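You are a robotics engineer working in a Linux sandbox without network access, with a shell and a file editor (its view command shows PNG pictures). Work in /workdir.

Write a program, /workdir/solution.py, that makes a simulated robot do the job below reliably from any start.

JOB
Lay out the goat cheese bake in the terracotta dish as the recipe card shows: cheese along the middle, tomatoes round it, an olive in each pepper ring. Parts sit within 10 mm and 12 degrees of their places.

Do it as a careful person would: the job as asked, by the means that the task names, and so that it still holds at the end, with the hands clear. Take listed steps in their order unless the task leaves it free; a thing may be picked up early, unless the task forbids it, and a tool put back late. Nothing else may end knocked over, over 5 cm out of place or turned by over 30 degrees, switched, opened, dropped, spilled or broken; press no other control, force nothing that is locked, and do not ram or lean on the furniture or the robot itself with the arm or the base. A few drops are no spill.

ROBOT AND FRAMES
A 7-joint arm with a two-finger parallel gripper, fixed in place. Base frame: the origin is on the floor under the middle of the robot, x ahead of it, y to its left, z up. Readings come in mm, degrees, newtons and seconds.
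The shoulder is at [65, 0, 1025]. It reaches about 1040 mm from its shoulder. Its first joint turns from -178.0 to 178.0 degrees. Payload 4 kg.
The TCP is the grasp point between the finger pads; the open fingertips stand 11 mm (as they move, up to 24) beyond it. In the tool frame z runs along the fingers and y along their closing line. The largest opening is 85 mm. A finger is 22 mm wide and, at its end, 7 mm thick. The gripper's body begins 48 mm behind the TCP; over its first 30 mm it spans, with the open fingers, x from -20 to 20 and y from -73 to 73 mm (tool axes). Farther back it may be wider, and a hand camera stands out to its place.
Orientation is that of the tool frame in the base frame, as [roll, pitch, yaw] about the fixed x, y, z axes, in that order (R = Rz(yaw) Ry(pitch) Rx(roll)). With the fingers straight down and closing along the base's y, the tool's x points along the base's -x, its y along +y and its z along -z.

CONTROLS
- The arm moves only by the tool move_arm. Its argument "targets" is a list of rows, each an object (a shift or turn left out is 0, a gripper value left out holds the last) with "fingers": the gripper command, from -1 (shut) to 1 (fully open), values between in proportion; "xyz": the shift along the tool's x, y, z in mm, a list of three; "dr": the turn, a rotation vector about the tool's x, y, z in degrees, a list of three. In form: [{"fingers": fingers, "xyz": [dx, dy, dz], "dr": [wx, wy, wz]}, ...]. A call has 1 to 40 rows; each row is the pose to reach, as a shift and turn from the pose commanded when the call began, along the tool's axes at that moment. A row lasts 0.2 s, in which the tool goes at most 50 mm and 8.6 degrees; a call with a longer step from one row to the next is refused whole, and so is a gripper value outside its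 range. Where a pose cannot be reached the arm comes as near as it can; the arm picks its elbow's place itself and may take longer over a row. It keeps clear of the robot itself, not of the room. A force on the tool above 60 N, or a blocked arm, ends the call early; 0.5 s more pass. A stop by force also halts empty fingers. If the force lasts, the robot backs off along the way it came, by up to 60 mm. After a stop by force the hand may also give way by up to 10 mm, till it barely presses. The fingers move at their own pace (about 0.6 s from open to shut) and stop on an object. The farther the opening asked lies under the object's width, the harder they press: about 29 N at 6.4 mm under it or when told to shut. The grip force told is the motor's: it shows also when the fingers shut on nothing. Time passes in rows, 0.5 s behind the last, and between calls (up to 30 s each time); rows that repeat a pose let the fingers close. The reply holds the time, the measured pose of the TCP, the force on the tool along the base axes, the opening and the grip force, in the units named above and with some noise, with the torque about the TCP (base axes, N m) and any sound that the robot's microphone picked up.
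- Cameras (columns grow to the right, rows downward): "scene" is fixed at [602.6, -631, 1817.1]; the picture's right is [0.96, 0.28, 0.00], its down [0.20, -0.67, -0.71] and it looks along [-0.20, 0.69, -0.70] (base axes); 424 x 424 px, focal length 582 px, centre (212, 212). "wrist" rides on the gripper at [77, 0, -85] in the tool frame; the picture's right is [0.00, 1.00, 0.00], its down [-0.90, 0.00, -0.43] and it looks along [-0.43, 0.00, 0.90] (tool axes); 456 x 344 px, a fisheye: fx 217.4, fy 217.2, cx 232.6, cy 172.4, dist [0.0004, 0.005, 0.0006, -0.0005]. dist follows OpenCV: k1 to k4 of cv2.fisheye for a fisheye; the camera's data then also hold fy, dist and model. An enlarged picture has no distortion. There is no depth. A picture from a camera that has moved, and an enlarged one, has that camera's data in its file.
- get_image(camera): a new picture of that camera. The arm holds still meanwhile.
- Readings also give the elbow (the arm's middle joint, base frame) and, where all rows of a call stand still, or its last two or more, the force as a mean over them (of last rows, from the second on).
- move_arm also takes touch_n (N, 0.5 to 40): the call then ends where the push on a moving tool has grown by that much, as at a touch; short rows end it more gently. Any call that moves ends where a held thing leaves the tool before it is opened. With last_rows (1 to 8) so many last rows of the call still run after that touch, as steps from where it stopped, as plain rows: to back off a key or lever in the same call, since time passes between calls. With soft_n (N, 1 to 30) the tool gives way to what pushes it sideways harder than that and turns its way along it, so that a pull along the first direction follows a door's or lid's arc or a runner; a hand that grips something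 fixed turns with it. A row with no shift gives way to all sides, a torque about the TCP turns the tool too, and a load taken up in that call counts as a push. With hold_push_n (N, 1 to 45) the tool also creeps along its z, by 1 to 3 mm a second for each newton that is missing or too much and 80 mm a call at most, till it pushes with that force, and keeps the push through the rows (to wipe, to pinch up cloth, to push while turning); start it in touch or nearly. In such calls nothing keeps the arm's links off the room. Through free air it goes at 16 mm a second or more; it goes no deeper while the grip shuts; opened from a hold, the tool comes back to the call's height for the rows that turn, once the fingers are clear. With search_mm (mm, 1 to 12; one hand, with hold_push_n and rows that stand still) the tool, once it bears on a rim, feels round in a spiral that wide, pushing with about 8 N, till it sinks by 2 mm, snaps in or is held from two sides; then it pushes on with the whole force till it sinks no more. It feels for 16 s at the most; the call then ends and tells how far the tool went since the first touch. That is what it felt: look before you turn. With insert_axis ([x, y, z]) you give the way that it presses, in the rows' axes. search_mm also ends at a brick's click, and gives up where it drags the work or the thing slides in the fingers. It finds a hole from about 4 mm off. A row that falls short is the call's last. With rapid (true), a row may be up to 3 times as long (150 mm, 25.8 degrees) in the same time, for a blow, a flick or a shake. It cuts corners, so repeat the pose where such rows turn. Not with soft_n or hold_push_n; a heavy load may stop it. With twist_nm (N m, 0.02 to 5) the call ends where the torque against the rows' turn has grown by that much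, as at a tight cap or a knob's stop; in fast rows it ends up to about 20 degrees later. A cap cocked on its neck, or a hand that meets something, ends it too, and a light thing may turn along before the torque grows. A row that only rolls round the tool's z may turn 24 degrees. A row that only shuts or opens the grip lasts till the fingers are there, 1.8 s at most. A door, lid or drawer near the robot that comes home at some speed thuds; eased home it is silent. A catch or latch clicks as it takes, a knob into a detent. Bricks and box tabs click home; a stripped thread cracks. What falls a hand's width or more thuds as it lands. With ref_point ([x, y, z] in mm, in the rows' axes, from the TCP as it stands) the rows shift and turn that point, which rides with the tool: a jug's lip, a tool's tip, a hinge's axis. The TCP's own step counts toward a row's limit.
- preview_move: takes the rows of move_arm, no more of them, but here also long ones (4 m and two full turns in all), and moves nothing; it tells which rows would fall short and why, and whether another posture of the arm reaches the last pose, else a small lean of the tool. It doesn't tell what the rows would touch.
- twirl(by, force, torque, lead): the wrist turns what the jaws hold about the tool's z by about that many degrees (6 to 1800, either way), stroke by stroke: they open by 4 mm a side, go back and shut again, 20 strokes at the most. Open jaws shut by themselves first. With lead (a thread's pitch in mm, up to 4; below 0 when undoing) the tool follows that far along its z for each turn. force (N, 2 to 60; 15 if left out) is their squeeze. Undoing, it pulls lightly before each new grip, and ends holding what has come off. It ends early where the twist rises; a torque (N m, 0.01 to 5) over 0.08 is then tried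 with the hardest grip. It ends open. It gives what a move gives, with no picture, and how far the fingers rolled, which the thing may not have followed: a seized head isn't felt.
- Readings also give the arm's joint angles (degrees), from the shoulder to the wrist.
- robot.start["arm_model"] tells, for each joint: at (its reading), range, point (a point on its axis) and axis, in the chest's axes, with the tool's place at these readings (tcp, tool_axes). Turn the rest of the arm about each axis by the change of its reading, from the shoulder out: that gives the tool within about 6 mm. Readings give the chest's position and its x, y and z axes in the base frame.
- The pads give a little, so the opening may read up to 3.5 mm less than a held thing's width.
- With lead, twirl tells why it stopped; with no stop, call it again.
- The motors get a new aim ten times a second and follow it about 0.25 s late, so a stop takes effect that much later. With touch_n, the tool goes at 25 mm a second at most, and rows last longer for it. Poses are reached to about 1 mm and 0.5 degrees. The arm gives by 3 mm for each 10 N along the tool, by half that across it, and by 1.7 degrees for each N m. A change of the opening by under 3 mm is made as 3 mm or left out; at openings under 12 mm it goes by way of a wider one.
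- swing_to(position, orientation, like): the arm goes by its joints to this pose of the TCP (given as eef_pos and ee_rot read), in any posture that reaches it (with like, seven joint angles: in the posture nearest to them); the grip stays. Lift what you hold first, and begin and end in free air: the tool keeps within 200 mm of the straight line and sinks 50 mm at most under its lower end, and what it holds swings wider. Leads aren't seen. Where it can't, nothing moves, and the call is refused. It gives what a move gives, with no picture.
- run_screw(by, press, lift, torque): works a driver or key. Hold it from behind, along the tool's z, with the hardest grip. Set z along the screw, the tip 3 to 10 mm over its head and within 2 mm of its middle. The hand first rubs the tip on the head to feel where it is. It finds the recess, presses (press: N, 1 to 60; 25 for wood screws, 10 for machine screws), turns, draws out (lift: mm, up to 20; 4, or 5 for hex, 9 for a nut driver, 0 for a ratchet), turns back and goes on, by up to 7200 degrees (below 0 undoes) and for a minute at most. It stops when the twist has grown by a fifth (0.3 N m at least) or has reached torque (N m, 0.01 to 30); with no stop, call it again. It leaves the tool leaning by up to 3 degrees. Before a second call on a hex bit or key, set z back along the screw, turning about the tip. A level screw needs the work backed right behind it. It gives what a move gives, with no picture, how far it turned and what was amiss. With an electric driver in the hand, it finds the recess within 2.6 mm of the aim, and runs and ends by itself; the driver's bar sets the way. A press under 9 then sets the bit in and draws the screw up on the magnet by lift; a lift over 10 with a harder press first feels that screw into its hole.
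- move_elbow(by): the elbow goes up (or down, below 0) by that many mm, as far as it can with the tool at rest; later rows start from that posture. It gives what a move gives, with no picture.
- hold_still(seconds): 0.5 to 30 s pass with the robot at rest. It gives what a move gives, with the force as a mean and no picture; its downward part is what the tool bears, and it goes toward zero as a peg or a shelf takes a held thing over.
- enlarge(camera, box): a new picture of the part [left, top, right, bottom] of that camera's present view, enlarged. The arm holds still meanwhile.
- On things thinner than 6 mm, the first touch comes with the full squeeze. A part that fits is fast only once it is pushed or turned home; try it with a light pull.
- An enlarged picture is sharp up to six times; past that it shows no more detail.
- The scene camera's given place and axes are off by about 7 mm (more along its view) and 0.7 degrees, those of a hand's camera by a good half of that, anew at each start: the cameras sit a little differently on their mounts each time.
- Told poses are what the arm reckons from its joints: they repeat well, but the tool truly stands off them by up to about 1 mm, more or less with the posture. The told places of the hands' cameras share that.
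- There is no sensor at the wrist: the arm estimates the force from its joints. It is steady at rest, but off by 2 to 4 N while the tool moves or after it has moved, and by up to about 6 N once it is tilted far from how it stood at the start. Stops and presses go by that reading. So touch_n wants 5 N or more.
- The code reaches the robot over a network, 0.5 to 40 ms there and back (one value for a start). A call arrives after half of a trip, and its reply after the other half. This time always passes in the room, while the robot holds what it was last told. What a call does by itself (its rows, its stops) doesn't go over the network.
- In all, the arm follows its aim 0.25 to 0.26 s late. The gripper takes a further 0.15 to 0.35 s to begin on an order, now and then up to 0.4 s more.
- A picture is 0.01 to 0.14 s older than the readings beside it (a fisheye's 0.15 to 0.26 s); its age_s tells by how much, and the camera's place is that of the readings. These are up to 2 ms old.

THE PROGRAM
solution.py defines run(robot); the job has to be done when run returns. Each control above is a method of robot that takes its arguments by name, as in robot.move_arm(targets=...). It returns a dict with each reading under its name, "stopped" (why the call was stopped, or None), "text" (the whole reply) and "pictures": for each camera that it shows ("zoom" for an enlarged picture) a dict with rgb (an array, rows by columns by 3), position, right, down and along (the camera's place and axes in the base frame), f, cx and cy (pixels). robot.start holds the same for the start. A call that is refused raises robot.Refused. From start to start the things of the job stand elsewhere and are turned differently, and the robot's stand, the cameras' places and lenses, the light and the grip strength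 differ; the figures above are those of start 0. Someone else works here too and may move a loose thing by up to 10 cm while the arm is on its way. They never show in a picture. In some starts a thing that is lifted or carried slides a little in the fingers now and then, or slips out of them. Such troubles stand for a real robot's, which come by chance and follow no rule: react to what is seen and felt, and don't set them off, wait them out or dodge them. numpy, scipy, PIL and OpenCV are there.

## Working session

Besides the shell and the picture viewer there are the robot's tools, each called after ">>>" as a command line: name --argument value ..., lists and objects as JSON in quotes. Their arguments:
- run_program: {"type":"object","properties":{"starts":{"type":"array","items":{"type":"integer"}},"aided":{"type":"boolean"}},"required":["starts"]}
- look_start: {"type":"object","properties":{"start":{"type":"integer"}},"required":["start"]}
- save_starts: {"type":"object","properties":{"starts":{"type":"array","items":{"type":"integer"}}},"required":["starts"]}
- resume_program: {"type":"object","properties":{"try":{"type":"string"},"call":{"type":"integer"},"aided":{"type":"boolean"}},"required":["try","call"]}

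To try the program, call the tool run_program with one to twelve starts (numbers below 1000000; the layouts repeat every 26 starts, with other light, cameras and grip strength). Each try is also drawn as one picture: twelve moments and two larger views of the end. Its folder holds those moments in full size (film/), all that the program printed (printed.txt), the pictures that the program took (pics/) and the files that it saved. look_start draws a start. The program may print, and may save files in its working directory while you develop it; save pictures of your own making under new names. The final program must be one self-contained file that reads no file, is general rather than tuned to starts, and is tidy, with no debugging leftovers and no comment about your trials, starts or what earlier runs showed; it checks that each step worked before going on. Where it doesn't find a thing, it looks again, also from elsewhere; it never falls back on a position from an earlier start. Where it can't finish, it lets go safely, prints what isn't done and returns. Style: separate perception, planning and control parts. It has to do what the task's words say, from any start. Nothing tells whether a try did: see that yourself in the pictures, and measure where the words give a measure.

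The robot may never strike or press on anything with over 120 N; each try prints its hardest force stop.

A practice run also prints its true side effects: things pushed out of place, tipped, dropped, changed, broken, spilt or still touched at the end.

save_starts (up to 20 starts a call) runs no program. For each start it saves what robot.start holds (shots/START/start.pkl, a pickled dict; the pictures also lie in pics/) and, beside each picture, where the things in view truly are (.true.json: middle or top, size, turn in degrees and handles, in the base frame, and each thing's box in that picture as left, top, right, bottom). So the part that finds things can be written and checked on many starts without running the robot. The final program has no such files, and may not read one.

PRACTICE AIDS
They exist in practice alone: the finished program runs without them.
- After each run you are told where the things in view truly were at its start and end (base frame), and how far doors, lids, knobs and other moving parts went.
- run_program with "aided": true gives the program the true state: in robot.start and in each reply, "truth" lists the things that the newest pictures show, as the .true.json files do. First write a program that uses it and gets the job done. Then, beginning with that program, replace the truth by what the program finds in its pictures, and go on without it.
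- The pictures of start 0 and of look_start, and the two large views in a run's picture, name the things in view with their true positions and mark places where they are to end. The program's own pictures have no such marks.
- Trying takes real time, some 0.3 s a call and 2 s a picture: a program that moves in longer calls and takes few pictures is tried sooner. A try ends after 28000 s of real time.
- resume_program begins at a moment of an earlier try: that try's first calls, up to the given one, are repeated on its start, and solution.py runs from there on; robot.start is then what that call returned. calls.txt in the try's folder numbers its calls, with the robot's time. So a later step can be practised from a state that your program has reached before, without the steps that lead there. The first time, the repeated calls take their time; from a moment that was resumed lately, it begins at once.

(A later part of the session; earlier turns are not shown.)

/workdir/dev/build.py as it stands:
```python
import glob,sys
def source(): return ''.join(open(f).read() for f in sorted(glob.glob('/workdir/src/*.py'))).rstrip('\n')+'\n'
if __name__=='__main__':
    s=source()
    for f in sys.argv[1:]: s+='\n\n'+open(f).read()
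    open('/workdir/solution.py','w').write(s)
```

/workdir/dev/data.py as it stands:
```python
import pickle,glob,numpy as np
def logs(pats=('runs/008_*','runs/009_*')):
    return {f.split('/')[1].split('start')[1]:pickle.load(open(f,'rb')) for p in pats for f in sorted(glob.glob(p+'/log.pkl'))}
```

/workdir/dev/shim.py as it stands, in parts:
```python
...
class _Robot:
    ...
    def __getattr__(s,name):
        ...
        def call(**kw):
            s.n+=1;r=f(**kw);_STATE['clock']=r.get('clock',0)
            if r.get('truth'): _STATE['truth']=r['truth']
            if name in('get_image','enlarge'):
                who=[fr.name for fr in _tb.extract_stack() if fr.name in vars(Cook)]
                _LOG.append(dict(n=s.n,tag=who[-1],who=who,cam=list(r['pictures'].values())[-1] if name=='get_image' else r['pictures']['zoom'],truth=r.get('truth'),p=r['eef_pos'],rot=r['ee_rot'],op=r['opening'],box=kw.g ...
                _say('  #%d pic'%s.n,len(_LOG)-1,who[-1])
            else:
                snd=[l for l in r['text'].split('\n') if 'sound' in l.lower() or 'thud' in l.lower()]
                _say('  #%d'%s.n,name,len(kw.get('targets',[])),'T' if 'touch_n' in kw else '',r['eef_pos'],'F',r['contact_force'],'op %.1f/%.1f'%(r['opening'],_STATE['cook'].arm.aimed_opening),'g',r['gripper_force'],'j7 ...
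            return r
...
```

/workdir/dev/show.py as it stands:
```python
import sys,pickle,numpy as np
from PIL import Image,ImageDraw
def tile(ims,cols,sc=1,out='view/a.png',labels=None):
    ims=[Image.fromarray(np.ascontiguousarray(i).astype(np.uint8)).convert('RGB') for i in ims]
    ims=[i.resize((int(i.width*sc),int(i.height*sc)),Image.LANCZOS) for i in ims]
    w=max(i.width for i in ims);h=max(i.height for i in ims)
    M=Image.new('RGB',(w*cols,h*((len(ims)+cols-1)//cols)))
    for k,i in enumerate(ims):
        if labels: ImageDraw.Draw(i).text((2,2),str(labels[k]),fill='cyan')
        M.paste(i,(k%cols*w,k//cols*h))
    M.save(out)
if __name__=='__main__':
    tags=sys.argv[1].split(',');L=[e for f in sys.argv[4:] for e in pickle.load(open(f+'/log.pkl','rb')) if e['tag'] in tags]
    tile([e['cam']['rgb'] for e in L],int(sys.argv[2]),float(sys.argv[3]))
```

```bash
cd /workdir; cat src/d_planning.py src/e_control.py
```

```text
# ======================================================================================
# Planning
# ======================================================================================

@dataclass(frozen=True)
class Place:
    """Where the recipe wants a part, in the dish's frame, and the place that it lies on."""
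    kind: str
    x: float
    y: float
    yaw: float = 0.0
    on: "Place" = None

    @property
    def frame(self):
        floor = CHEESE_TOP_Z if self.on else SAUCE_Z
        return Frame.level(self.x, self.y, floor - TABLE_Z + SIZE[self.kind][2] / 2, self.yaw)

    def error(self, frame):
        """How far a part with this frame in the dish is off: in mm and in degrees."""
        twist = 0 if self.kind in ROUND else wrap(frame.yaw - self.yaw, 180)
        return np.linalg.norm(frame.origin - self.frame.origin), max(abs(twist), frame.tilt)

    def __str__(self):
        return f"{self.kind} at ({self.x:.0f}, {self.y:.0f}) in the dish"


def recipe():
    """The card's steps in their order. On each side the two outer tomatoes go in first,
    while there is room for the fingers at their ends."""
    cheeses = [Place(CHEESE, x, 0) for x in (-60, 0, 60)]
    tomatoes = [Place(TOMATO, x, side * y, side * yaw) for side in (1, -1)
                for x, y, yaw in ((-74, 51, 16.5), (74, 51, -16.5), (0, 61, 0))]
    rings = [Place(RING, cheese.x, 0, on=cheese) for cheese in cheeses]
    olives = [Place(OLIVE, ring.x, 0, on=ring) for ring in rings]
    return cheeses + tomatoes + rings + olives


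class Trouble(Exception):
    """A step did not work out."""


WRIST_BACK = 309.5
LEAST_STRETCH, MOST_STRETCH, MOST_TWIST = 280.0, 722.0, 138.0
WIDE_OPEN = 85.0
APPROACH = 55.0
CARRY_Z = RIM_Z + 30
VIEW_DISTANCE, BASELINE = 240.0, 100.0
FINGERS_DOWN = np.diag([1.0, -1.0, -1.0])


def pointing(yaw, lean):
    """Tool axes: fingers down at this yaw, then leaned by this rotation vector."""
    return turn(lean) @ turn(UP * yaw) @ FINGERS_DOWN


def yaw_and_lean(axes):
    lean = tilt_to(-axes[:, 2])
    return bearing(turn(-lean) @ axes[:, 0]), lean


def wrist(tool):
    """The wrist as seen from the shoulder."""
    return tool.outer([0, 0, -WRIST_BACK]) - SHOULDER


def twist(tool):
    """About how far the last joint is turned for this pose."""
    return wrap(yaw_and_lean(tool.axes)[0] - bearing(wrist(tool)))


def reach_margin(tool):
    stretch = np.linalg.norm(wrist(tool))
    return min(stretch - LEAST_STRETCH, MOST_STRETCH - stretch)


def backed(tool, distance):
    return tool.shifted(-distance * tool.axes[:, 2])


@cache
def hand_points(opening):
    """Points on the fingers, the gripper's body and the camera, in the tool frame."""
    fingers = [(x, side * (opening / 2 + share * finger_thickness(behind)), fingertip(opening) - behind)
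               for behind, x, side, share in grid([0, 6, 12, 17, 20, 27, 35, 50],
                                                  [-11, -5.5, 0, 5.5, 11], [-1, 1], [0, 1])]
    return np.r_[fingers, grid([-20, 20], np.linspace(-73, 73, 7), [-48, -78]),
                 grid([55, 110], [-30, 0, 30], [-65, -160]), 50 * SPOKES[::4] - 180 * UP]


@dataclass(frozen=True, eq=False)
class Surroundings:
    """What the hand has to keep clear of. `loose` parts are known only roughly."""
    card: Frame
    dish: Frame = None
    board: Frame = None
    placed: tuple = ()
    loose: tuple = ()

    def card_room(self, tool):
        return card_distance(self.card, tool.outer(hand_points(WIDE_OPEN))).min()

    def room(self, points):
        """The least distance of these points from anything. Heights are known well, so
        room above a flat top counts fourfold."""
        def above(level):
            return 4 * (points[:, 2] - level)

        rim = rim_distance(self.dish, points)
        wall = np.interp(points[:, 2], [SAUCE_Z, RIM_Z], [-21, -9]) - rim
        gaps = [above(TABLE_Z), card_distance(self.card, points) - 12,
                np.maximum.reduce([rim, points[:, 2] - RIM_Z, np.minimum(wall, above(SAUCE_Z))])]
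        if self.board:
            beside = (np.abs(self.board.inner(points)[:, :2]) - BOARD_SIZE / 2).max(1)
            gaps.append(np.maximum(beside - 1, above(BOARD_Z)))
        for part in self.placed:
            local, half = part.frame.inner(points), np.array(SIZE[part.kind]) / 2
            if part.kind in ROUND:
                gaps.append(np.maximum(np.hypot(*local.T[:2]) - half[0], 4 * (local[:, 2] - half[2])))
            else:
                size = np.linalg.norm(local / half, 2.3, axis=1)
                gaps.append(np.linalg.norm(local, axis=1) * (1 - 1 / size))
        for part in self.loose:
            length, _, height = SIZE[part.kind]
            beside = np.hypot(*(points - part.centre).T[:2]) - length / 2
            gaps.append(np.maximum(beside, points[:, 2] - BOARD_Z - height))
        return np.min(gaps)


@dataclass(frozen=True, eq=False)
class Grip:
    """A way to hold a part: the tool's frame in the part's frame, and the width held."""
    tool: Frame
    width: float
    cost: float


@dataclass(frozen=True, eq=False)
class Transfer:
    """A plan for one part: where and how wide the hand takes it and where it lets go."""
    part: Part
    grip: Grip
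    pick: Frame
    put: Frame
    opening: float


# For each kind: the closing line's angle to the part's long axis, the width there and a
# cost; then how high above the part's underside the fingertips end, with a cost.
HOLDS = {CHEESE: ([(90, 48.0, 0)], [(5, 0), (9, 1), (13, 3)]),
         RING: ([(90, 40.5, 0)], [(2, 0), (4, 1.5), (6, 4)]),
         TOMATO: ([(90, 38.5, 0), (270, 38.5, 0), (0, 62.5, 1), (180, 62.5, 1)], [(8, 0), (12, 2)]),
         OLIVE: ([(90, 17.6, 0), (0, 23.0, 4)], [(5.5, 0), (8, 3), (10.7, 7)])}
SYMMETRY = {CHEESE: 15, RING: 15, TOMATO: 360, OLIVE: 180}
RELEASE_GAP = 8.0


def grips(kind):
    sides, heights = HOLDS[kind]
    for (angle, width, side_cost), (height, cost), pitch in product(sides, heights, range(-32, 33, 8)):
        axes = turn(UP * (angle + 90)) @ FINGERS_DOWN @ turn([0, pitch, 0])
        beyond_middle = ((SIZE[kind][2] / 2 - height) - 11 * abs(np.sin(np.radians(pitch)))) / np.cos(np.radians(pitch))
        if beyond_middle > -2.5:
            tool = Frame((beyond_middle - fingertip(width)) * axes[:, 2], axes)
            yield Grip(tool, width, side_cost + cost + abs(pitch) / 8 + max(0, 2 - beyond_middle))


def best_pose(kind, frame, grip, openings, around):
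    """The cost and the best tool pose for this grip on a part in this frame."""
    hand = np.concatenate([hand_points(opening) for opening in openings])
    best = np.inf, None
    for yaw in range(0, 360, SYMMETRY[kind]):
        tool = frame @ Frame.level(0, 0, 0, yaw) @ grip.tool
        raised = tool.shifted(UP * (CARRY_Z - TABLE_Z))
        margin = min(reach_margin(pose) for pose in (tool, raised, backed(tool, APPROACH)))
        if margin < 0 or abs(twist(tool)) > MOST_TWIST:
            continue
        cost = (twist(tool) / 110) ** 2 + tool.tilt / 20 + max(0, 20 - margin) / 20
        if cost < best[0]:
            room = around.room(tool.outer(hand))
            cost += max(0, 6 - room) ** 2 / 3 if room > -1 else np.inf
            best = min(best, (cost, tool), key=lambda choice: choice[0])
    return best


def plan_transfer(part, goals, around):
    """The best way to take a part to one of the goals: pairs of a frame and a cost."""
    best, plan = np.inf, None
    for grip in sorted(grips(part.kind), key=lambda grip: grip.cost):
        if grip.cost >= best:
            break
        put_cost, put = min(((cost + extra, tool) for goal, extra in goals for cost, tool in
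                             [best_pose(part.kind, goal, grip, (grip.width, grip.width + RELEASE_GAP), around)]),
                            key=lambda choice: choice[0])
        for gap, gap_cost in ((16, 0), (9, 1.5)):
            if grip.cost + put_cost + gap_cost < best:
                pick_cost, pick = best_pose(part.kind, part.frame, grip, (grip.width, grip.width + gap), around)
                if grip.cost + put_cost + gap_cost + pick_cost < best:
                    best = grip.cost + put_cost + gap_cost + pick_cost
                    plan = Transfer(part, grip, pick, put, grip.width + gap)
    if plan is None:
        raise Trouble(f"no room or reach to move the {part.kind}")
    return plan


def plan_view(seat, eye, target, around, turned=0, leaned=0, baseline=0):
    """Tool poses that put the camera, which sits at `seat` on the tool, at `eye` and a
    baseline to the side of it, with the target in view. The tool is twisted and leaned
    outward about as asked; a place out of reach is drawn in."""
    outward = heading(bearing(eye - SHOULDER))
    inward = outward * np.sign(450 - spacing(eye, SHOULDER))
    options = grid(np.arange(0, 400, 20), np.arange(-120, 121, 20), np.arange(-18, 25, 6), [1, -1])
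    costs = np.abs(options[:, :3] - [0, turned, leaned]) @ [1 / 2, 1 / 15, 1 / 4]
    for pull, yaw, lean, side in options[np.argsort(costs, kind="stable")]:
        axes = pointing(bearing(outward) + yaw, np.cross(outward, UP) * lean)
        first = Frame(eye + pull * inward - axes @ seat.origin, axes)
        poses = first, first.shifted(side * baseline * axes[:, 1])
        sights = [unit((tool @ seat).inner(target)) for tool in poses]
        if (all(reach_margin(tool) > 0 and abs(twist(tool)) < MOST_TWIST for tool in poses)
                and all(-0.5 < sight[1] < 0.1 and sight[2] > 0.8 for sight in sights)
                and all(around.card_room(tool) > 30 for tool in poses)):
            return poses
    raise Trouble("no place to look from")


def plan_path(start, start_twist, goal, around, step):
    """Poses from start to goal, a step apart at most. The way bends where a straight one
    would leave the arm's reach or come near the card."""
    (yaw, lean), (goal_yaw, goal_lean) = yaw_and_lean(start.axes), yaw_and_lean(goal.axes)
    swing = (bearing(wrist(goal)) + twist(goal)) - (bearing(wrist(start)) + start_twist)
    swing += wrap(goal_yaw - yaw - swing)
    distance = np.linalg.norm(goal.origin - start.origin)
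    count = int(1.3 * max(distance / step, (abs(swing) + np.linalg.norm(goal_lean - lean)) / 7.5)) + 1
    shares = np.arange(1, count + 1) / count
    shares -= 0.2 * np.sin(2 * np.pi * shares) / (2 * np.pi)

    def path(bend):
        for share in shares:
            point = start.origin + share * (goal.origin - start.origin)
            pull = np.clip(450 - spacing(point, SHOULDER), -distance / 4, distance / 4)
            point = point + heading(bearing(point - SHOULDER)) * pull * bend * np.sin(np.pi * share)
            yield Frame(point, pointing(yaw + share * swing, lean + share * (goal_lean - lean)))

    def shortfall(poses):
        return max(max(0, -5 - reach_margin(pose), 25 - around.card_room(pose)) for pose in poses)

    return min((list(path(bend)) for bend in (0, 0.25, 0.5, 0.75, 1)), key=shortfall)


# ======================================================================================
# Control
# ======================================================================================

class Arm:
    """Moves the arm and the fingers, and checks that they did as asked."""
    HOLDING_FORCE, GENTLE_FORCE = 1.0, 2.8

    def __init__(self, robot):
        self.robot, self.reading = robot, robot.start
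        self.aimed_opening = WIDE_OPEN

    @property
    def pose(self):
        return Frame(np.array(self.reading["eef_pos"], float),
                     Rotation.from_euler("xyz", self.reading["ee_rot"], degrees=True).as_matrix())

    @property
    def opening(self):
        return self.reading["opening"]

    @property
    def holding(self):
        return self.reading["gripper_force"] > self.HOLDING_FORCE

    def follow(self, poses, **guard):
        """Pass through the poses. Returns why the arm stopped early, or None."""
        aimed = self.pose
        poses = list(poses)
        while poses:
            batch, poses = poses[:20], poses[20:]
            steps = [aimed.inverse() @ pose for pose in batch + batch[-1:] * (0 if poses else 2)]
            self.reading = self.robot.move_arm(targets=[
                {"xyz": step.origin.tolist(), "dr": turn_vector(step.axes).tolist(),
                 "fingers": self.aimed_opening / 42.5 - 1} for step in steps], **guard)
            if self.reading["stopped"]:
                return self.reading["stopped"]
            aimed = batch[-1]
        return None

    def slide(self, goal, step=30.0, **guard):
        """Go straight to a pose near by. Returns why the arm stopped early, or None."""
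        start = self.pose
        move = start.inverse() @ goal
        rotation = turn_vector(move.axes)
        count = int(max(np.linalg.norm(move.origin) / step, np.linalg.norm(rotation) / 6)) + 1
        return self.follow((start @ Frame(share * move.origin, turn(share * rotation))
                            for share in np.arange(1, count + 1) / count), **guard)

    def rise(self, height):
        if self.pose.origin[2] < height - 2:
            self.slide(self.pose.shifted(UP * (height - self.pose.origin[2])))

    def travel(self, goal, around, step=40.0):
        """Go to a pose through free air, never lower than the lower end."""
        for _ in range(3):
            last_joint = self.reading["joint angles"][6]
            now = last_joint + wrap(twist(self.pose) - last_joint)
            stop = self.follow(plan_path(self.pose, now, goal, around, step))
            if stop:
                raise Trouble(f"stopped on the way: {stop}")
            self.raise_elbow()
            miss = self.pose.inverse() @ goal
            if np.linalg.norm(miss.origin) < 5 and np.linalg.norm(turn_vector(miss.axes)) < 2:
                return
        raise Trouble("the arm did not get there")

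    def raise_elbow(self):
        """Bring the elbow back up if it has swung aside, where the arm is less exact."""
        line = unit(wrist(self.pose))
        elbow = np.array(self.reading["elbow"]) - SHOULDER
        elbow -= line * (elbow @ line)
        highest = np.linalg.norm(elbow) * np.hypot(*line[:2])
        if elbow[2] < 0.94 * highest:
            self.reading = self.robot.move_elbow(by=float(highest - elbow[2]))

    def feel_to(self, goal, step):
        """Go straight to a pose, stopping at a touch. Returns how far short it ended."""
        self.slide(goal, step, touch_n=7)
        return np.linalg.norm(goal.origin - self.pose.origin)

    def open_to(self, opening):
        self.aimed_opening = float(np.clip(opening, 0, WIDE_OPEN))
        for _ in range(3):
            self.follow([self.pose])
            if self.holding or abs(self.opening - self.aimed_opening) < 1.5:
                return

    def release(self, opening):
        for _ in range(3):
            self.open_to(opening)
            if not self.holding:
                return

    def grip(self, width):
        """Close on a part of about this width, only as hard as holding it takes.

        The fingers make no small steps, so each firmer try starts from a wider opening.
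        """
        aim = width - 0.7
        while aim > width - 6:
            self.open_to(aim)
            force = self.reading["gripper_force"]
            if force > self.GENTLE_FORCE:
                return
            self.release(aim + 4)
            aim -= 0.7 if force > 0.5 else 1.1
        raise Trouble("the fingers closed on nothing")


class Camera:
    """Takes pictures with the wrist camera."""

    def __init__(self, arm):
        self.arm = arm
        self.plain = View.of(arm.robot.start["pictures"]["wrist"])
        self.seat = arm.pose.inverse() @ self.plain.eye
        self.mount = Frame.level(0, 0, 0, 0)

    def view(self, reply, name):
        self.arm.reading = {**self.arm.reading, **reply}
        return View.of(reply["pictures"][name], self.arm.pose, self.arm.opening).remounted(self.mount)

    def look(self):
        return self.view(self.arm.robot.get_image(camera="wrist"), "wrist")

    def zoom(self, target, radius):
        """An enlarged picture of what lies within a radius of the target."""
        now = replace(self.plain, eye=self.arm.pose @ self.seat)
        size = np.array(now.tones.shape[1::-1])
        half = min(size.min() // 2 - 1, int(now.picture["f"] * np.arctan(radius / np.linalg.norm(target - now.eye.origin))))
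        middle = np.clip(now.project(target), half, size - half).astype(int)
        box = np.r_[middle - half, middle + half].tolist()
        return self.view(self.arm.robot.enlarge(camera="wrist", box=box), "zoom")
```

```bash
cd /workdir; cat src/f_job.py; cat dev/S.py
```

```text
# ======================================================================================
# The job
# ======================================================================================

class Cook:
    """Finds the things, then fills the recipe's places one by one, checking each."""
    SURE_FIT = 0.45
    GOOD, TOLERABLE = (4.5, 6.0), (9.0, 11.0)
    TRIES = 7

    def __init__(self, robot):
        self.robot, self.arm = robot, Arm(robot)
        self.camera = Camera(self.arm)
        self.card = self.dish = self.board = self.wood = None
        self.loose = {}
        self.placed = {}
        self.surveys = 0

    def around(self, loose=(), without=None):
        placed = [replace(part, frame=self.dish @ part.frame)
                  for place, part in self.placed.items() if place != without]
        return Surroundings(self.card, self.dish, self.board, tuple(placed), tuple(loose))

    def go(self, pose):
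        self.arm.rise(min(pose.origin[2], CARRY_Z + 50))
        self.arm.travel(pose, self.around())

    def go_to_view(self, eye, target, **how):
        """Take the camera to a viewpoint. Returns the pose for a second view beside it."""
        first, second = plan_view(self.camera.seat, eye, target, self.around(), **how)
        self.arm.aimed_opening = WIDE_OPEN
        self.go(first)
        return second

    def overview(self, spot):
        spot = spot * [1, 1, 0] + TABLE_Z * UP
        self.go_to_view(spot + 450 * UP, spot, leaned=20)
        return self.camera.look()

    def find(self, views, kind, centre, reach):
        """Parts of a kind that are not yet in their places."""
        taken = [part.centre for part in self.around().placed if part.kind == kind]
        return [part for part in find_parts(views, kind, centre, reach, self.card, self.wood)
                if all(spacing(part.centre, other) > 0.6 * SIZE[kind][1] + 5 for other in taken)]

    # ---- getting the bearings ----

    def prepare(self):
        picture = self.robot.start["pictures"]["scene"]
        for _ in range(3):
            self.card = self.card or find_card(View.of(picture))
            picture = picture if self.card else self.robot.get_image(camera="scene")["pictures"]["scene"]
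        if self.card is None:
            raise Trouble("the recipe card was not found")
        self.arm.rise(1075)
        self.search_dish()
        self.calibrate()
        self.survey()

    def search_dish(self):
        for back, across in ((-250, 0), (-280, 150), (-280, -150), (-380, 0), (-250, 350), (-250, -350)):
            spot = self.card.outer([back, across, 0])
            view = self.overview(spot)
            self.wood = wood_tone(view, self.card) if self.wood is None else self.wood
            dish = find_dish(view, spot, self.card, self.wood)
            if dish:
                return self.set_dish(dish)
        raise Trouble("the dish was not found")

    def set_dish(self, dish):
        """Of the dish's two ends, +x stays the same one; at first it is the right-hand one."""
        wanted = self.dish.yaw if self.dish else self.card.yaw - 90
        self.dish = Frame.level(*dish.origin, wanted + wrap(dish.yaw - wanted, 180))

    def calibrate(self):
        """Look at the dish's rim from all round, to learn how the camera truly sits."""
        for _ in range(3):
            middle, views = self.dish.origin + (RIM_Z - TABLE_Z) * UP, []
            for turned, height, ahead, aside in ((-100, 300, 40, 70), (-40, 380, 60, -80), (0, 240, 10, 0),
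                                                 (40, 380, 60, 80), (100, 300, 40, -70)):
                offset = turn(UP * (bearing(middle - SHOULDER) + turned)) @ [ahead, aside, height]
                self.go_to_view(middle + offset, middle, turned=turned)
                views.append(self.camera.zoom(middle, 200))
            mount, dish, support = measure_mount(views, self.dish)
            if support > self.SURE_FIT:
                self.camera.mount = self.camera.mount @ mount
                return self.set_dish(dish)
            self.search_dish()
        raise Trouble("the dish's rim could not be measured")

    def survey(self):
        """Look over the table for the board and the parts, each time from other places."""
        middle = self.card.inner(self.dish.origin)[1]
        back, shift = ((-250, 0), (-380, 100), (-130, -100))[self.surveys % 3]
        self.surveys += 1
        views = [self.overview(self.card.outer([back, middle + across + shift, 0]))
                 for across in (330, 0, -220, -440)]
        board = find_board(views, self.dish.origin, self.card, self.wood)
        self.board = measure_board(views, board) if board else self.board
        self.loose = {kind: self.find(views, kind, self.dish.origin, 760) for kind in SIZE}

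    # ---- looking closely ----

    def levels(self, part):
        if rim_distance(self.dish, part.centre) < 0:
            return [SAUCE_Z, CHEESE_TOP_Z]
        return [TABLE_Z, BOARD_Z] + [TRAY_Z] * (part.kind == TOMATO)

    def inspect(self, guess, search=True):
        """Measure the part that lies at or near a guess. Returns it and its neighbours."""
        for _ in range(3):
            aside = self.go_to_view(guess.centre + VIEW_DISTANCE * UP, guess.centre, baseline=BASELINE)
            wide = self.camera.look()
            if not search:
                break
            near = self.find([wide], guess.kind, guess.centre, 150)
            if not near:
                raise Trouble(f"no {guess.kind} lies where one was seen")
            before, guess = guess, min(near, key=lambda part: spacing(part.centre, guess.centre) - 60 * part.score)
            if spacing(guess.centre, before.centre) < 15:
                break
        views = [self.camera.zoom(guess.centre, 55)]
        self.go(aside)
        views.append(self.camera.zoom(guess.centre, 55))
        part = rested(measure_part(views, guess), self.levels(guess))
        if part.score < self.SURE_FIT:
            raise Trouble(f"the {guess.kind} could not be made out")
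        neighbours = [other for kind in SIZE for other in self.find([wide], kind, part.centre, 130)
                      if spacing(other.centre, part.centre) > (SIZE[part.kind][1] + SIZE[kind][1]) / 2 - 6]
        return part, neighbours

    def locate(self, kind):
        """Measure one loose part of this kind: first one astray in the dish, else the likeliest."""
        if not self.loose[kind]:
            self.survey()
        if not self.loose[kind]:
            raise Trouble(f"no {kind} was found")
        guess = max(self.loose[kind], key=lambda part: part.score)
        self.loose[kind].remove(guess)
        part, neighbours = self.inspect(guess)
        return part, neighbours

    def follow_dish(self):
        """Check from here that the dish stands where it stood."""
        dish, support = measure_dish([self.camera.look()], self.dish)
        return dish, support

    def check_dish(self, newest=None):
        """Measure the dish and every part that was put in it."""
        for _ in range(3):
            middle = self.dish.origin + 30 * UP
            aside = self.go_to_view(middle + 270 * UP, middle, leaned=6, baseline=BASELINE)
            dish, support = measure_dish([self.camera.zoom(middle, 200)], self.dish)
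            if support > self.SURE_FIT and spacing(dish.origin, self.dish.origin) < 10:
                break
            self.search_dish()
        else:
            raise Trouble("the dish could not be made out")
        if spacing(dish.origin, self.dish.origin) > 2 or abs(wrap(dish.yaw - self.dish.yaw)) > 1.5:
            self.set_dish(dish)
        views = [self.camera.zoom(middle, 120)]
        self.go(aside)
        views.append(self.camera.zoom(middle, 120))
        for place, known in list(self.placed.items()):
            guess = replace(known, frame=self.dish @ known.frame)
            part = recheck_part(views, guess)
            if place == newest or part.score < 0.8 * known.score:
                part = max(part, measure_part(views, guess), key=lambda fit: fit.score)
            if part.score < self.SURE_FIT - 0.1:
                del self.placed[place]
            else:
                part = rested(part, self.levels(part))
                self.placed[place] = replace(part, frame=self.dish.inverse() @ part.frame)

    # ---- moving a part ----

    def goals(self, place):
        """The frames in which a part fills this place, each with a cost."""
        frame = place.frame
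        if place.on:
            below = self.placed[place.on].centre
            frame = frame.shifted((below - frame.origin) * [1, 1, 0])
        if place.kind == OLIVE:
            frame = frame.shifted(6 * UP)
        frame = self.dish @ frame
        return [(frame, 0)] + [(frame @ Frame.level(0, 0, 0, 180), 15)] * (place.kind == TOMATO)

    def pick(self, plan):
        arm, part = self.arm, plan.part
        arm.aimed_opening = plan.opening
        hover = backed(plan.pick, APPROACH)
        self.go(hover.shifted(UP * max(0, CARRY_Z + 20 - hover.origin[2])))
        arm.slide(hover)
        again = recheck_part([self.camera.zoom(part.centre, 50)], part)
        if again.score < 0.3 or spacing(again.centre, part.centre) > 4:
            raise Trouble(f"the {part.kind} has moved")
        if arm.feel_to(plan.pick, 5) > 2.5:
            raise Trouble(f"the fingers met something at the {part.kind}")
        arm.grip(plan.grip.width)
        arm.slide(arm.pose.shifted(UP * 8), 4)
        arm.rise(arm.pose.origin[2] - 8 + CARRY_Z - part.foot)
        if not arm.holding:
            raise Trouble(f"the {part.kind} slipped out")

    def put(self, plan):
        arm = self.arm
        foot = Part(plan.part.kind, plan.put @ plan.grip.tool.inverse()).foot
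        arm.travel(plan.put.shifted(UP * (CARRY_Z - foot + 10)), self.around(), step=30)
        self.camera.zoom(arm.pose.outer(plan.grip.tool.inverse().origin), 45)
        self.follow_dish()
        if not arm.holding:
            raise Trouble(f"the {plan.part.kind} slipped out")
        arm.slide(plan.put.shifted(UP * 30), 20)
        arm.feel_to(plan.put.shifted(UP * 0.5), 4)
        self.let_go(plan.grip.width)

    def let_go(self, width):
        arm = self.arm
        arm.release(width + RELEASE_GAP)
        arm.slide(backed(arm.pose, 40), 15)

    def fill(self, place):
        """Bring a part to this place, or set right the one that lies there."""
        if place in self.placed:
            known = self.placed[place]
            part, neighbours = self.inspect(replace(known, frame=self.dish @ known.frame), search=False)
        else:
            part, neighbours = self.locate(place.kind)
        plan = plan_transfer(part, self.goals(place), self.around(neighbours, without=place))
        try:
            self.pick(plan)
            self.put(plan)
        except Trouble:
            self.loose[place.kind].insert(0, replace(part, score=2))
            raise
        self.placed[place] = Part(place.kind, self.dish.inverse() @ plan.put @ plan.grip.tool.inverse())
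        self.check_dish(newest=place)

    def within(self, place, limits):
        return place in self.placed and np.all(np.less(place.error(self.placed[place].frame), limits))

    def work(self):
        self.prepare()
        places = recipe()
        tries = dict.fromkeys(places, 0)
        while True:
            waiting = [place for place in places if tries[place] < self.TRIES
                       and not self.within(place, self.GOOD if tries[place] < 3 else self.TOLERABLE)
                       and (place.on is None or place.on in self.placed)]
            if not waiting:
                break
            tries[waiting[0]] += 1
            try:
                self.fill(waiting[0])
            except Trouble as trouble:
                print(f"Trying again: {trouble}.")
                self.arm.release(self.arm.opening + RELEASE_GAP)
                self.arm.slide(backed(self.arm.pose, 40), 15)

    def undone(self):
        return [place for place in recipe() if not self.within(place, self.TOLERABLE)]


def run(robot):
    cook = Cook(robot)
    try:
        cook.work()
    except Trouble as trouble:
        print(f"Stopped: {trouble}.")
    undone = cook.undone()
    print("Not done: " + "; ".join(map(str, undone)) if undone else "The bake is laid out.")
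import sys;sys.path.insert(0,'/workdir/dev')
import build,types,pickle,time
open('/workdir/dev/sol.py','w').write(build.source())
from sol import *
import sol
from data import logs
from show import tile
KIND={'goat cheese round':CHEESE,'plum tomato':TOMATO,'pepper ring':RING,'black olive':OLIVE}
def view(e):
    return View.of(e['cam'],Frame(np.array(e['p'],float),Rotation.from_euler('xyz',e['rot'],degrees=True).as_matrix()),e['op'])
def cardof(L):
    c=L[0]['card'];return Frame.level(c[0],c[1],743,np.degrees(c[2]))
def mount(x): return Frame(np.array(x[:3]),turn(x[3:6]))
np.set_printoptions(linewidth=200,suppress=True)
```

```bash
cd /workdir; python3 - <<'E'
s=open('dev/shim.py').read()
s=s.replace("p=r['eef_pos'],rot=r['ee_rot'],op=r['opening'],","p=_STATE['cook'].arm.reading['eef_pos'],rot=_STATE['cook'].arm.reading['ee_rot'],op=_STATE['cook'].arm.reading['opening'],")
s=s.replace("_STATE['clock']=r.get('clock',0)","_STATE['clock']=r.get('clock',_STATE.get('clock',0))")
open('dev/shim.py','w').write(s)
s=open('src/e_control.py').read()
s=s.replace("        self.arm.reading = {**self.arm.reading, **reply}\n","")
open('src/e_control.py','w').write(s)
E
python3 dev/build.py dev/shim.py
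```

```text
(no output)
```

>>> run_program --starts '[0]' --aided true

```text
start 0: the program ran to its end; ended at 1053 s after 726 calls; force stops 0; side effects: none; picture: runs/011_start0/film.png
truly, at the start (base frame, mm): terracotta dish middle [320.0, 467.0, 762.0], turned -2.0 degrees; plum tomato middle [-31.0, 642.0, 760.0], turned 48.0 degrees; plum tomato middle [33.0, 578.0, 760.0], turned 54.0 degrees; plum tomato middle [30.0, 702.0, 760.0], turned 51.0 degrees; plum tomato middle [93.0, 638.0, 760.0], turned 38.0 degrees; plum tomato middle [90.0, 762.0, 760.0], turned 40.0 degrees; plum tomato middle [153.0, 698.0, 760.0], turned 54.0 degrees; goat cheese round middle [662.0, 278.0, 750.0], turned 77.0 degrees; pepper ring middle [656.0, 55.0, 745.0], turned 20.0 degrees; black olive middle [571.0, 33.0, 748.0], turned -62.0 degrees; goat cheese round middle [233.0, 198.0, 750.0], turned 47.0 degrees; pepper ring middle [300.0, 151.0, 745.0], turned -64.0 degrees; black olive middle [403.0, 34.0, 748.0], turned 169.0 degrees; goat cheese round middle [450.0, 93.0, 762.0], turned -122.0 degrees; pepper ring middle [400.0, 161.0, 757.0], turned -20.0 degrees; black olive middle [539.0, 345.0, 749.0], turned -11.0 degrees
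truly, at the end (base frame, mm): terracotta dish middle [320.0, 467.0, 762.0], turned -2.0 degrees; plum tomato middle [242.0, 420.0, 768.0], turned -20.0 degrees; plum tomato middle [323.0, 529.0, 768.0], turned -3.0 degrees; plum tomato middle [249.0, 521.0, 768.0], turned 12.0 degrees; plum tomato middle [393.0, 414.0, 768.0], turned 13.0 degrees; plum tomato middle [397.0, 516.0, 768.0], turned -21.0 degrees; plum tomato middle [318.0, 407.0, 768.0], turned -4.0 degrees; goat cheese round middle [262.0, 470.0, 761.0], turned 117.0 degrees; pepper ring middle [319.0, 467.0, 776.0], turned 76.0 degrees; black olive middle [317.0, 461.0, 780.0], turned -11.0 degrees; goat cheese round middle [320.0, 467.0, 761.0], turned 45.0 degrees; pepper ring middle [259.0, 468.0, 776.0], turned -24.0 degrees; black olive middle [256.0, 462.0, 779.0], turned 156.0 degrees; goat cheese round middle [381.0, 465.0, 761.0], turned -95.0 degrees; pepper ring middle [382.0, 465.0, 776.0], turned 9.0 degrees; black olive middle [539.0, 345.0, 749.0], turned -11.0 degrees
Trying again: no room or reach to move the cheese round.
Trying again: no room or reach to move the cheese round.
Trying again: no room or reach to move the tomato.
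Trying again: no room or reach to move the tomato.
Trying again: the fingers closed on nothing.
Trying again: the fingers closed on nothing.
Trying again: no olive lies where one was seen.
Trying again: no olive lies where one was seen.
Trying again: no room or reach to move the olive.
Trying again: the olive slipped out.
Trying again: the cheese round slipped out.
Trying again: no room or reach to move the olive.
Trying again: no room or reach to move the olive.
Trying again: no olive lies where one was seen.
Trying again: no room or reach to move the olive.
Trying again: no room or reach to move the olive.
Trying again: no room or reach to move the olive.
Trying again: no olive lies where one was seen.
Not done: olive at (60, 0) in the dish
```

```bash
cd /workdir; grep -v '  #' runs/011_start0/trace.txt | grep -v find_parts | grep -v recheck | cut -c1-200 | head -150
```

```text
  27.5 measure_mount [-2.3  0.4 -4.9] [-0.07  0.15  0.1 ] [321.1 468.1] -2.5 | err [1.1 1.1] -0.5 sup 0.65
  39.7 ==== FILL cheese round at (-60, 0) in the dish
  55.0 measure_part cheese [663.4 280.  749.8] yaw 0 tilt 7 sc 0.88 | err [ 1.4  2.  -0.2] dyaw 0 truetilt 0
  55.0 plan_transfer w 48.0 open 64.0 cost 0.0 pick tilt 0 tw 5 put tilt 0 tw 5 room 25.2 26.4
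  76.8 measure_dish [321.4 468.1] -2.7 | err [1.4 1.1] -0.7 sup 0.70
  86.7 measure_dish [321.3 467.9] -2.4 | err [1.3 0.9] -0.4 sup 0.89
  88.4 measure_part cheese [262.6 469.7 765.1] yaw 0 tilt 5 sc 0.69 | err [2.6 1.7 4.1] dyaw 0 truetilt 0
  88.4 RESULT cheese round at (-60, 0) in the dish [1.8 0. ]
  88.4 ==== FILL cheese round at (0, 0) in the dish
  94.1 measure_part cheese [234.2 199.  750.6] yaw 0 tilt 1 sc 0.86 | err [1.2 1.  0.6] dyaw 0 truetilt 0
  94.1 plan_transfer w 48.0 open 64.0 cost 1.0 pick tilt 8 tw -4 put tilt 8 tw -17 room 13.3 7.4
 115.2 measure_dish [321.2 468. ] -2.6 | err [1.2 1. ] -0.6 sup 0.83
 125.7 measure_dish [321.  468.3] -2.5 | err [1.  1.3] -0.5 sup 0.88
 127.5 measure_part cheese [320.1 468.6 759.2] yaw 0 tilt 6 sc 0.80 | err [ 0.1  1.6 -1.8] dyaw 0 truetilt 0
 127.5 RESULT cheese round at (0, 0) in the dish [1.1 0. ]
 127.5 ==== FILL cheese round at (60, 0) in the dish
 132.7 measure_part cheese [450.9  94.1 755.8] yaw -0 tilt 5 sc 0.78 | err [ 0.9  1.1 -6.2] dyaw 0 truetilt 0
 132.7 plan_transfer w 48.0 open 64.0 cost 2.0 pick tilt 0 tw 1 put tilt 0 tw -13 room 20.0 8.9
 154.1 measure_dish [321.3 468.2] -2.4 | err [1.3 1.2] -0.4 sup 0.91
 164.3 measure_dish [321.4 468.3] -2.5 | err [1.4 1.3] -0.5 sup 0.88
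 166.1 measure_part cheese [382.6 466.2 761.8] yaw 0 tilt 9 sc 0.67 | err [1.6 1.2 0.8] dyaw 0 truetilt 0
 166.1 RESULT cheese round at (60, 0) in the dish [1.8 9. ]
 166.1 ==== FILL cheese round at (60, 0) in the dish
 170.4 measure_part cheese [381.6 465.8 759.6] yaw -0 tilt 6 sc 0.90 | err [ 0.6  0.8 -1.4] dyaw 0 truetilt 0
 170.4 TROUBLE no room or reach to move the cheese round
 174.0 ==== FILL cheese round at (60, 0) in the dish
 177.5 measure_part cheese [381.4 466.  759.4] yaw -0 tilt 5 sc 0.92 | err [ 0.4  1.  -1.6] dyaw 0 truetilt 0
 177.5 TROUBLE no room or reach to move the cheese round
 181.2 ==== FILL tomato at (-74, 51) in the dish
 187.0 measure_part tomato [ 29.1 702.3 758. ] yaw 54 tilt 0 sc 0.59 | err [-0.9  0.3 -2. ] dyaw 3 truetilt 0
 187.0 plan_transfer w 62.5 open 71.5 cost 5.5 pick tilt 16 tw 58 put tilt 16 tw 39 room 0.2 12.4
 213.3 measure_dish [320.5 468.3] -2.8 | err [0.5 1.3] -0.8 sup 0.82
 224.6 measure_dish [321.  468.2] -2.4 | err [1.  1.2] -0.4 sup 0.89
 226.3 measure_part tomato [249.9 521.8 764. ] yaw 7 tilt 0 sc 0.54 | err [ 0.9  0.8 -4. ] dyaw -5 truetilt 0
 226.3 RESULT tomato at (-74, 51) in the dish [0.7 6.8]
 226.3 ==== FILL tomato at (-74, 51) in the dish
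 230.8 measure_part tomato [249.8 521.7 762.8] yaw 12 tilt 0 sc 0.66 | err [ 0.8  0.7 -5.2] dyaw -0 truetilt 0
 230.8 TROUBLE no room or reach to move the tomato
 233.9 ==== FILL tomato at (-74, 51) in the dish
 237.4 measure_part tomato [249.8 521.5 764.4] yaw 11 tilt 0 sc 0.66 | err [ 0.8  0.5 -3.6] dyaw -1 truetilt 0
 237.4 TROUBLE no room or reach to move the tomato
 240.4 ==== FILL tomato at (74, 51) in the dish
 245.7 measure_part tomato [ 90.7 762.6 759.2] yaw 42 tilt 0 sc 0.60 | err [ 0.7  0.6 -0.8] dyaw 2 truetilt 0
 245.7 plan_transfer w 62.5 open 78.5 cost 3.0 pick tilt 16 tw 48 put tilt 16 tw 16 room 28.1 9.8
 271.1 measure_dish [320.7 468.8] -2.3 | err [0.7 1.8] -0.3 sup 0.75
 281.6 measure_dish [321.2 468.4] -2.4 | err [1.2 1.4] -0.4 sup 0.89
 283.4 measure_part tomato [396.8 516.3 768.1] yaw -22 tilt 0 sc 0.78 | err [-0.2  0.3  0.1] dyaw -1 truetilt 0
 283.4 RESULT tomato at (74, 51) in the dish [0.7 2.7]
 283.4 ==== FILL tomato at (0, 61) in the dish
 289.1 measure_part tomato [ 33.6 578.3 758.5] yaw 54 tilt 0 sc 0.67 | err [ 0.6  0.3 -1.5] dyaw 0 truetilt 0
 289.1 plan_transfer w 38.5 open 54.5 cost 2.0 pick tilt 0 tw -39 put tilt 0 tw -66 room 9.2 3.2
 313.1 measure_dish [321.9 468.5] -2.6 | err [1.9 1.5] -0.6 sup 0.61
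 324.8 measure_dish [321.  467.9] -2.5 | err [1.  0.9] -0.5 sup 0.87
 326.6 measure_part tomato [323.2 529.3 764.5] yaw -4 tilt 0 sc 0.71 | err [ 0.2  0.3 -3.5] dyaw -1 truetilt 0
 326.6 RESULT tomato at (0, 61) in the dish [0.6 1.9]
 326.6 ==== FILL tomato at (-74, -51) in the dish
 332.6 measure_part tomato [-29.7 642.1 758.1] yaw 48 tilt 0 sc 0.71 | err [ 1.3  0.1 -1.9] dyaw -0 truetilt 0
 332.6 plan_transfer w 62.5 open 78.5 cost 1.0 pick tilt 0 tw 39 put tilt 0 tw 4 room 48.1 8.1
 359.0 measure_dish [320.6 469.1] -2.0 | err [0.6 2.1] -0.0 sup 0.78
 369.1 measure_dish [321.6 467.9] -2.4 | err [1.6 0.9] -0.4 sup 0.88
 370.9 measure_part tomato [246.3 421.1 767.6] yaw -17 tilt 0 sc 0.67 | err [ 3.3  1.1 -0.4] dyaw 3 truetilt 0
 370.9 RESULT tomato at (-74, -51) in the dish [1.6 2.4]
 370.9 ==== FILL tomato at (74, -51) in the dish
 376.4 measure_part tomato [ 92.9 638.9 758.1] yaw 42 tilt 0 sc 0.56 | err [-0.1  0.9 -1.9] dyaw 4 truetilt 0
 376.4 plan_transfer w 62.5 open 71.5 cost 3.0 pick tilt 0 tw 45 put tilt 0 tw 52 room 1.3 9.6
 400.7 measure_dish [320.2 468.6] -2.9 | err [0.2 1.6] -0.9 sup 0.65
 411.8 measure_dish [321.  468.3] -2.4 | err [1.  1.3] -0.4 sup 0.89
 413.5 measure_part tomato [392.8 413.4 766.2] yaw 11 tilt 0 sc 0.81 | err [ 0.8  0.4 -1.8] dyaw 1 truetilt 0
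 413.5 RESULT tomato at (74, -51) in the dish [0.5 3.5]
 413.5 ==== FILL tomato at (0, -61) in the dish
 420.0 measure_part tomato [153.6 698.4 759. ] yaw 55 tilt 0 sc 0.70 | err [ 0.6  0.4 -1. ] dyaw 1 truetilt 0
 420.0 plan_transfer w 62.5 open 78.5 cost 1.0 pick tilt 0 tw 62 put tilt 0 tw 29 room 7.2 -0.1
 445.1 measure_dish [321.  468.5] -2.3 | err [1.  1.5] -0.3 sup 0.81
 455.5 measure_dish [321.  468.1] -2.4 | err [1.  1.1] -0.4 sup 0.87
 457.3 measure_part tomato [398.  413.2 767.2] yaw 10 tilt 0 sc 0.79 | err [ 1.   0.2 -0.8] dyaw 1 truetilt 0
 457.3 measure_part tomato [319.5 408.1 766.7] yaw -3 tilt 0 sc 0.73 | err [ 1.5  1.1 -1.3] dyaw 1 truetilt 0
 457.3 RESULT tomato at (0, -61) in the dish [1.5 0.1]
 457.3 ==== FILL tomato at (74, -51) in the dish
 461.6 measure_part tomato [397.8 413.3 767.5] yaw 10 tilt 0 sc 0.74 | err [ 0.8  0.3 -0.5] dyaw 1 truetilt 0
 461.6 plan_transfer w 62.5 open 71.5 cost 3.0 pick tilt 0 tw 49 put tilt 0 tw 52 room 3.5 -0.4
 479.7 measure_dish [320.1 468.7] -3.0 | err [0.1 1.7] -1.0 sup 0.66
 490.8 measure_dish [321.2 468.2] -2.4 | err [1.2 1.2] -0.4 sup 0.89
 492.5 measure_part tomato [394.3 414.3 766.8] yaw 13 tilt 0 sc 0.82 | err [ 1.3  0.3 -1.2] dyaw 0 truetilt 0
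 492.5 RESULT tomato at (74, -51) in the dish [1.5 0.6]
 492.5 ==== FILL pepper ring at (-60, 0) in the dish
 498.0 measure_part pepper [300.9 151.5 743. ] yaw 0 tilt 1 sc 0.94 | err [ 0.9  0.5 -2. ] dyaw 0 truetilt 0
 498.0 plan_transfer w 40.5 open 56.5 cost 0.0 pick tilt 0 tw -3 put tilt 0 tw 5 room 19.6 13.1
 518.9 measure_dish [320.9 467.9] -2.7 | err [0.9 0.9] -0.7 sup 0.70
 528.5 measure_dish [320.7 468.4] -2.4 | err [0.7 1.4] -0.4 sup 0.88
 530.3 measure_part cheese [259.4 469.2 758.3] yaw 1 tilt 7 sc 0.75 | err [-0.6  1.2 -2.7] dyaw 0 truetilt 0
 530.3 measure_part pepper [260.2 469.3 773.5] yaw 0 tilt 2 sc 0.79 | err [-0.8  1.3 -2.5] dyaw 0 truetilt 0
 530.3 RESULT pepper ring at (-60, 0) in the dish [1.6 0. ]
 530.3 ==== FILL pepper ring at (0, 0) in the dish
 536.8 measure_part pepper [656.8  56.  743.8] yaw 0 tilt 2 sc 0.92 | err [ 0.8  1.  -1.2] dyaw 0 truetilt 0
 536.8 plan_transfer w 40.5 open 56.5 cost 0.0 pick tilt 0 tw -5 put tilt 0 tw -4 room 19.6 8.0
 560.8 measure_dish [321.7 468.1] -2.9 | err [1.7 1.1] -0.9 sup 0.84
 570.4 measure_dish [321.2 468.3] -2.5 | err [1.2 1.3] -0.5 sup 0.88
 572.2 measure_part cheese [259.3 469.2 757.9] yaw -0 tilt 9 sc 0.74 | err [-0.7  1.2 -3.1] dyaw 0 truetilt 0
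 572.2 measure_part pepper [319.8 468.5 774.9] yaw -0 tilt 4 sc 0.77 | err [ 0.8  1.5 -1.1] dyaw 0 truetilt 0
 572.2 RESULT pepper ring at (0, 0) in the dish [0.8 0. ]
 572.2 ==== FILL pepper ring at (60, 0) in the dish
 577.8 measure_part pepper [401.4 162.  756.1] yaw -0 tilt 4 sc 0.84 | err [ 1.4  1.  -0.9] dyaw 0 truetilt 0
 577.8 plan_transfer w 40.5 open 56.5 cost 0.0 pick tilt 0 tw 4 put tilt 0 tw 2 room 19.6 6.3
 602.0 measure_dish [320.8 467.7] -2.4 | err [0.8 0.7] -0.4 sup 0.90
 612.3 measure_dish [321.  468.2] -2.5 | err [1.  1.2] -0.5 sup 0.89
 614.1 measure_part cheese [260.1 469.2 759.5] yaw -0 tilt 7 sc 0.78 | err [ 0.1  1.2 -1.5] dyaw 0 truetilt 0
 614.1 measure_part pepper [382.4 466.5 775.5] yaw 0 tilt 3 sc 0.70 | err [ 0.4  1.5 -0.5] dyaw 0 truetilt 0
 614.1 RESULT pepper ring at (60, 0) in the dish [1.7 0. ]
 614.1 ==== FILL olive at (-60, 0) in the dish
 621.1 measure_part olive [403.9  34.7 747. ] yaw 168 tilt 0 sc 0.92 | err [ 0.9  0.7 -1. ] dyaw -1 truetilt 0
 621.1 plan_transfer w 17.6 open 33.6 cost 0.0 pick tilt 0 tw -18 put tilt 0 tw -70 room 10.0 7.7
 646.5 measure_dish [321.8 468.7] -2.7 | err [1.8 1.7] -0.7 sup 0.74
 658.3 measure_dish [321.  468.1] -2.5 | err [1.  1.1] -0.5 sup 0.87
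 660.1 measure_part cheese [259.6 468.9 759. ] yaw -0 tilt 8 sc 0.75 | err [-0.4  0.9 -2. ] dyaw 0 truetilt 0
 660.1 measure_part olive [259.9 461.9 779.5] yaw 170 tilt 0 sc 0.56 | err [ 0.9  0.9 -0.5] dyaw -4 truetilt 45
 660.1 RESULT olive at (-60, 0) in the dish [8.9 7.4]
 660.1 ==== FILL olive at (-60, 0) in the dish
 665.0 measure_part olive [259.9 461.8 779.2] yaw 173 tilt 0 sc 0.69 | err [ 0.9  0.8 -0.8] dyaw -1 truetilt 45
 665.0 plan_transfer w 17.6 open 33.6 cost 11.1 pick tilt 0 tw -74 put tilt 0 tw -70 room 5.1 16.5
 689.4 TROUBLE the fingers closed on nothing
 692.4 ==== FILL olive at (-60, 0) in the dish
 699.2 measure_part olive [259.7 462.5 779.4] yaw 176 tilt 0 sc 0.75 | err [ 0.7 -0.5 -0.6] dyaw 4 truetilt 45
 699.2 plan_transfer w 17.6 open 33.6 cost 11.1 pick tilt 0 tw -71 put tilt 0 tw -70 room 5.2 16.5
 724.0 TROUBLE the fingers closed on nothing
 727.0 ==== FILL olive at (0, 0) in the dish
 732.1 TROUBLE no olive lies where one was seen
 734.8 ==== FILL olive at (0, 0) in the dish
 736.1 TROUBLE no olive lies where one was seen
 738.7 ==== FILL olive at (0, 0) in the dish
 743.2 measure_part olive [539.5 344.7 748.9] yaw -2 tilt 0 sc 0.75 | err [ 0.5 -0.3 -0.1] dyaw 9 truetilt 19
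 743.2 TROUBLE no room or reach to move the olive
 746.1 ==== FILL olive at (0, 0) in the dish
 750.2 measure_part olive [572.   33.2 746.7] yaw 122 tilt 0 sc 0.76 | err [ 1.   0.2 -1.3] dyaw 4 truetilt 125
 750.2 plan_transfer w 17.6 open 33.6 cost 0.0 pick tilt 0 tw -61 put tilt 0 tw -64 room 13.8 7.7
 769.1 TROUBLE the olive slipped out
 772.1 ==== FILL olive at (0, 0) in the dish
 777.0 measure_part olive [574.2  35.3 747.8] yaw 135 tilt 0 sc 0.54 | err [ 2.2  0.3 -0.2] dyaw 9 truetilt 125
 777.0 plan_transfer w 17.6 open 33.6 cost 0.0 pick tilt 0 tw -49 put tilt 0 tw -64 room 18.3 7.7
 806.0 measure_dish [322.  468.8] -2.6 | err [2.  1.8] -0.6 sup 0.80
 817.8 measure_dish [320.9 468.3] -2.5 | err [0.9 1.3] -0.5 sup 0.86
 819.5 measure_part cheese [258.9 468.8 760.2] yaw -0 tilt 14 sc 0.76 | err [-1.1  1.8 -0.8] dyaw 0 truetilt 0
 819.5 measure_part olive [317.6 461.5 775.8] yaw 171 tilt 0 sc 0.56 | err [ 0.6  0.5 -4.2] dyaw 2 truetilt 58
 819.5 RESULT olive at (0, 0) in the dish [7.5 6.5]
 819.5 ==== FILL cheese round at (-60, 0) in the dish
 824.5 measure_part cheese [260.5 468.  761.8] yaw 0 tilt 1 sc 0.82 | err [0.5 1.  0.8] dyaw 0 truetilt 0
 824.5 plan_transfer w 48.0 open 57.0 cost 4.4 pick tilt 24 tw -10 put tilt 24 tw -13 room 2.3 1.9
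 840.2 TROUBLE the cheese round slipped out
 843.2 ==== FILL cheese round at (-60, 0) in the dish
 847.0 measure_part cheese [259.4 468.5 762.1] yaw -0 tilt 15 sc 0.85 | err [-0.6  0.5  1.1] dyaw 0 truetilt 0
 847.0 plan_transfer w 48.0 open 57.0 cost 7.1 pick tilt 16 tw 55 put tilt 16 tw 43 room 1.6 1.8
```

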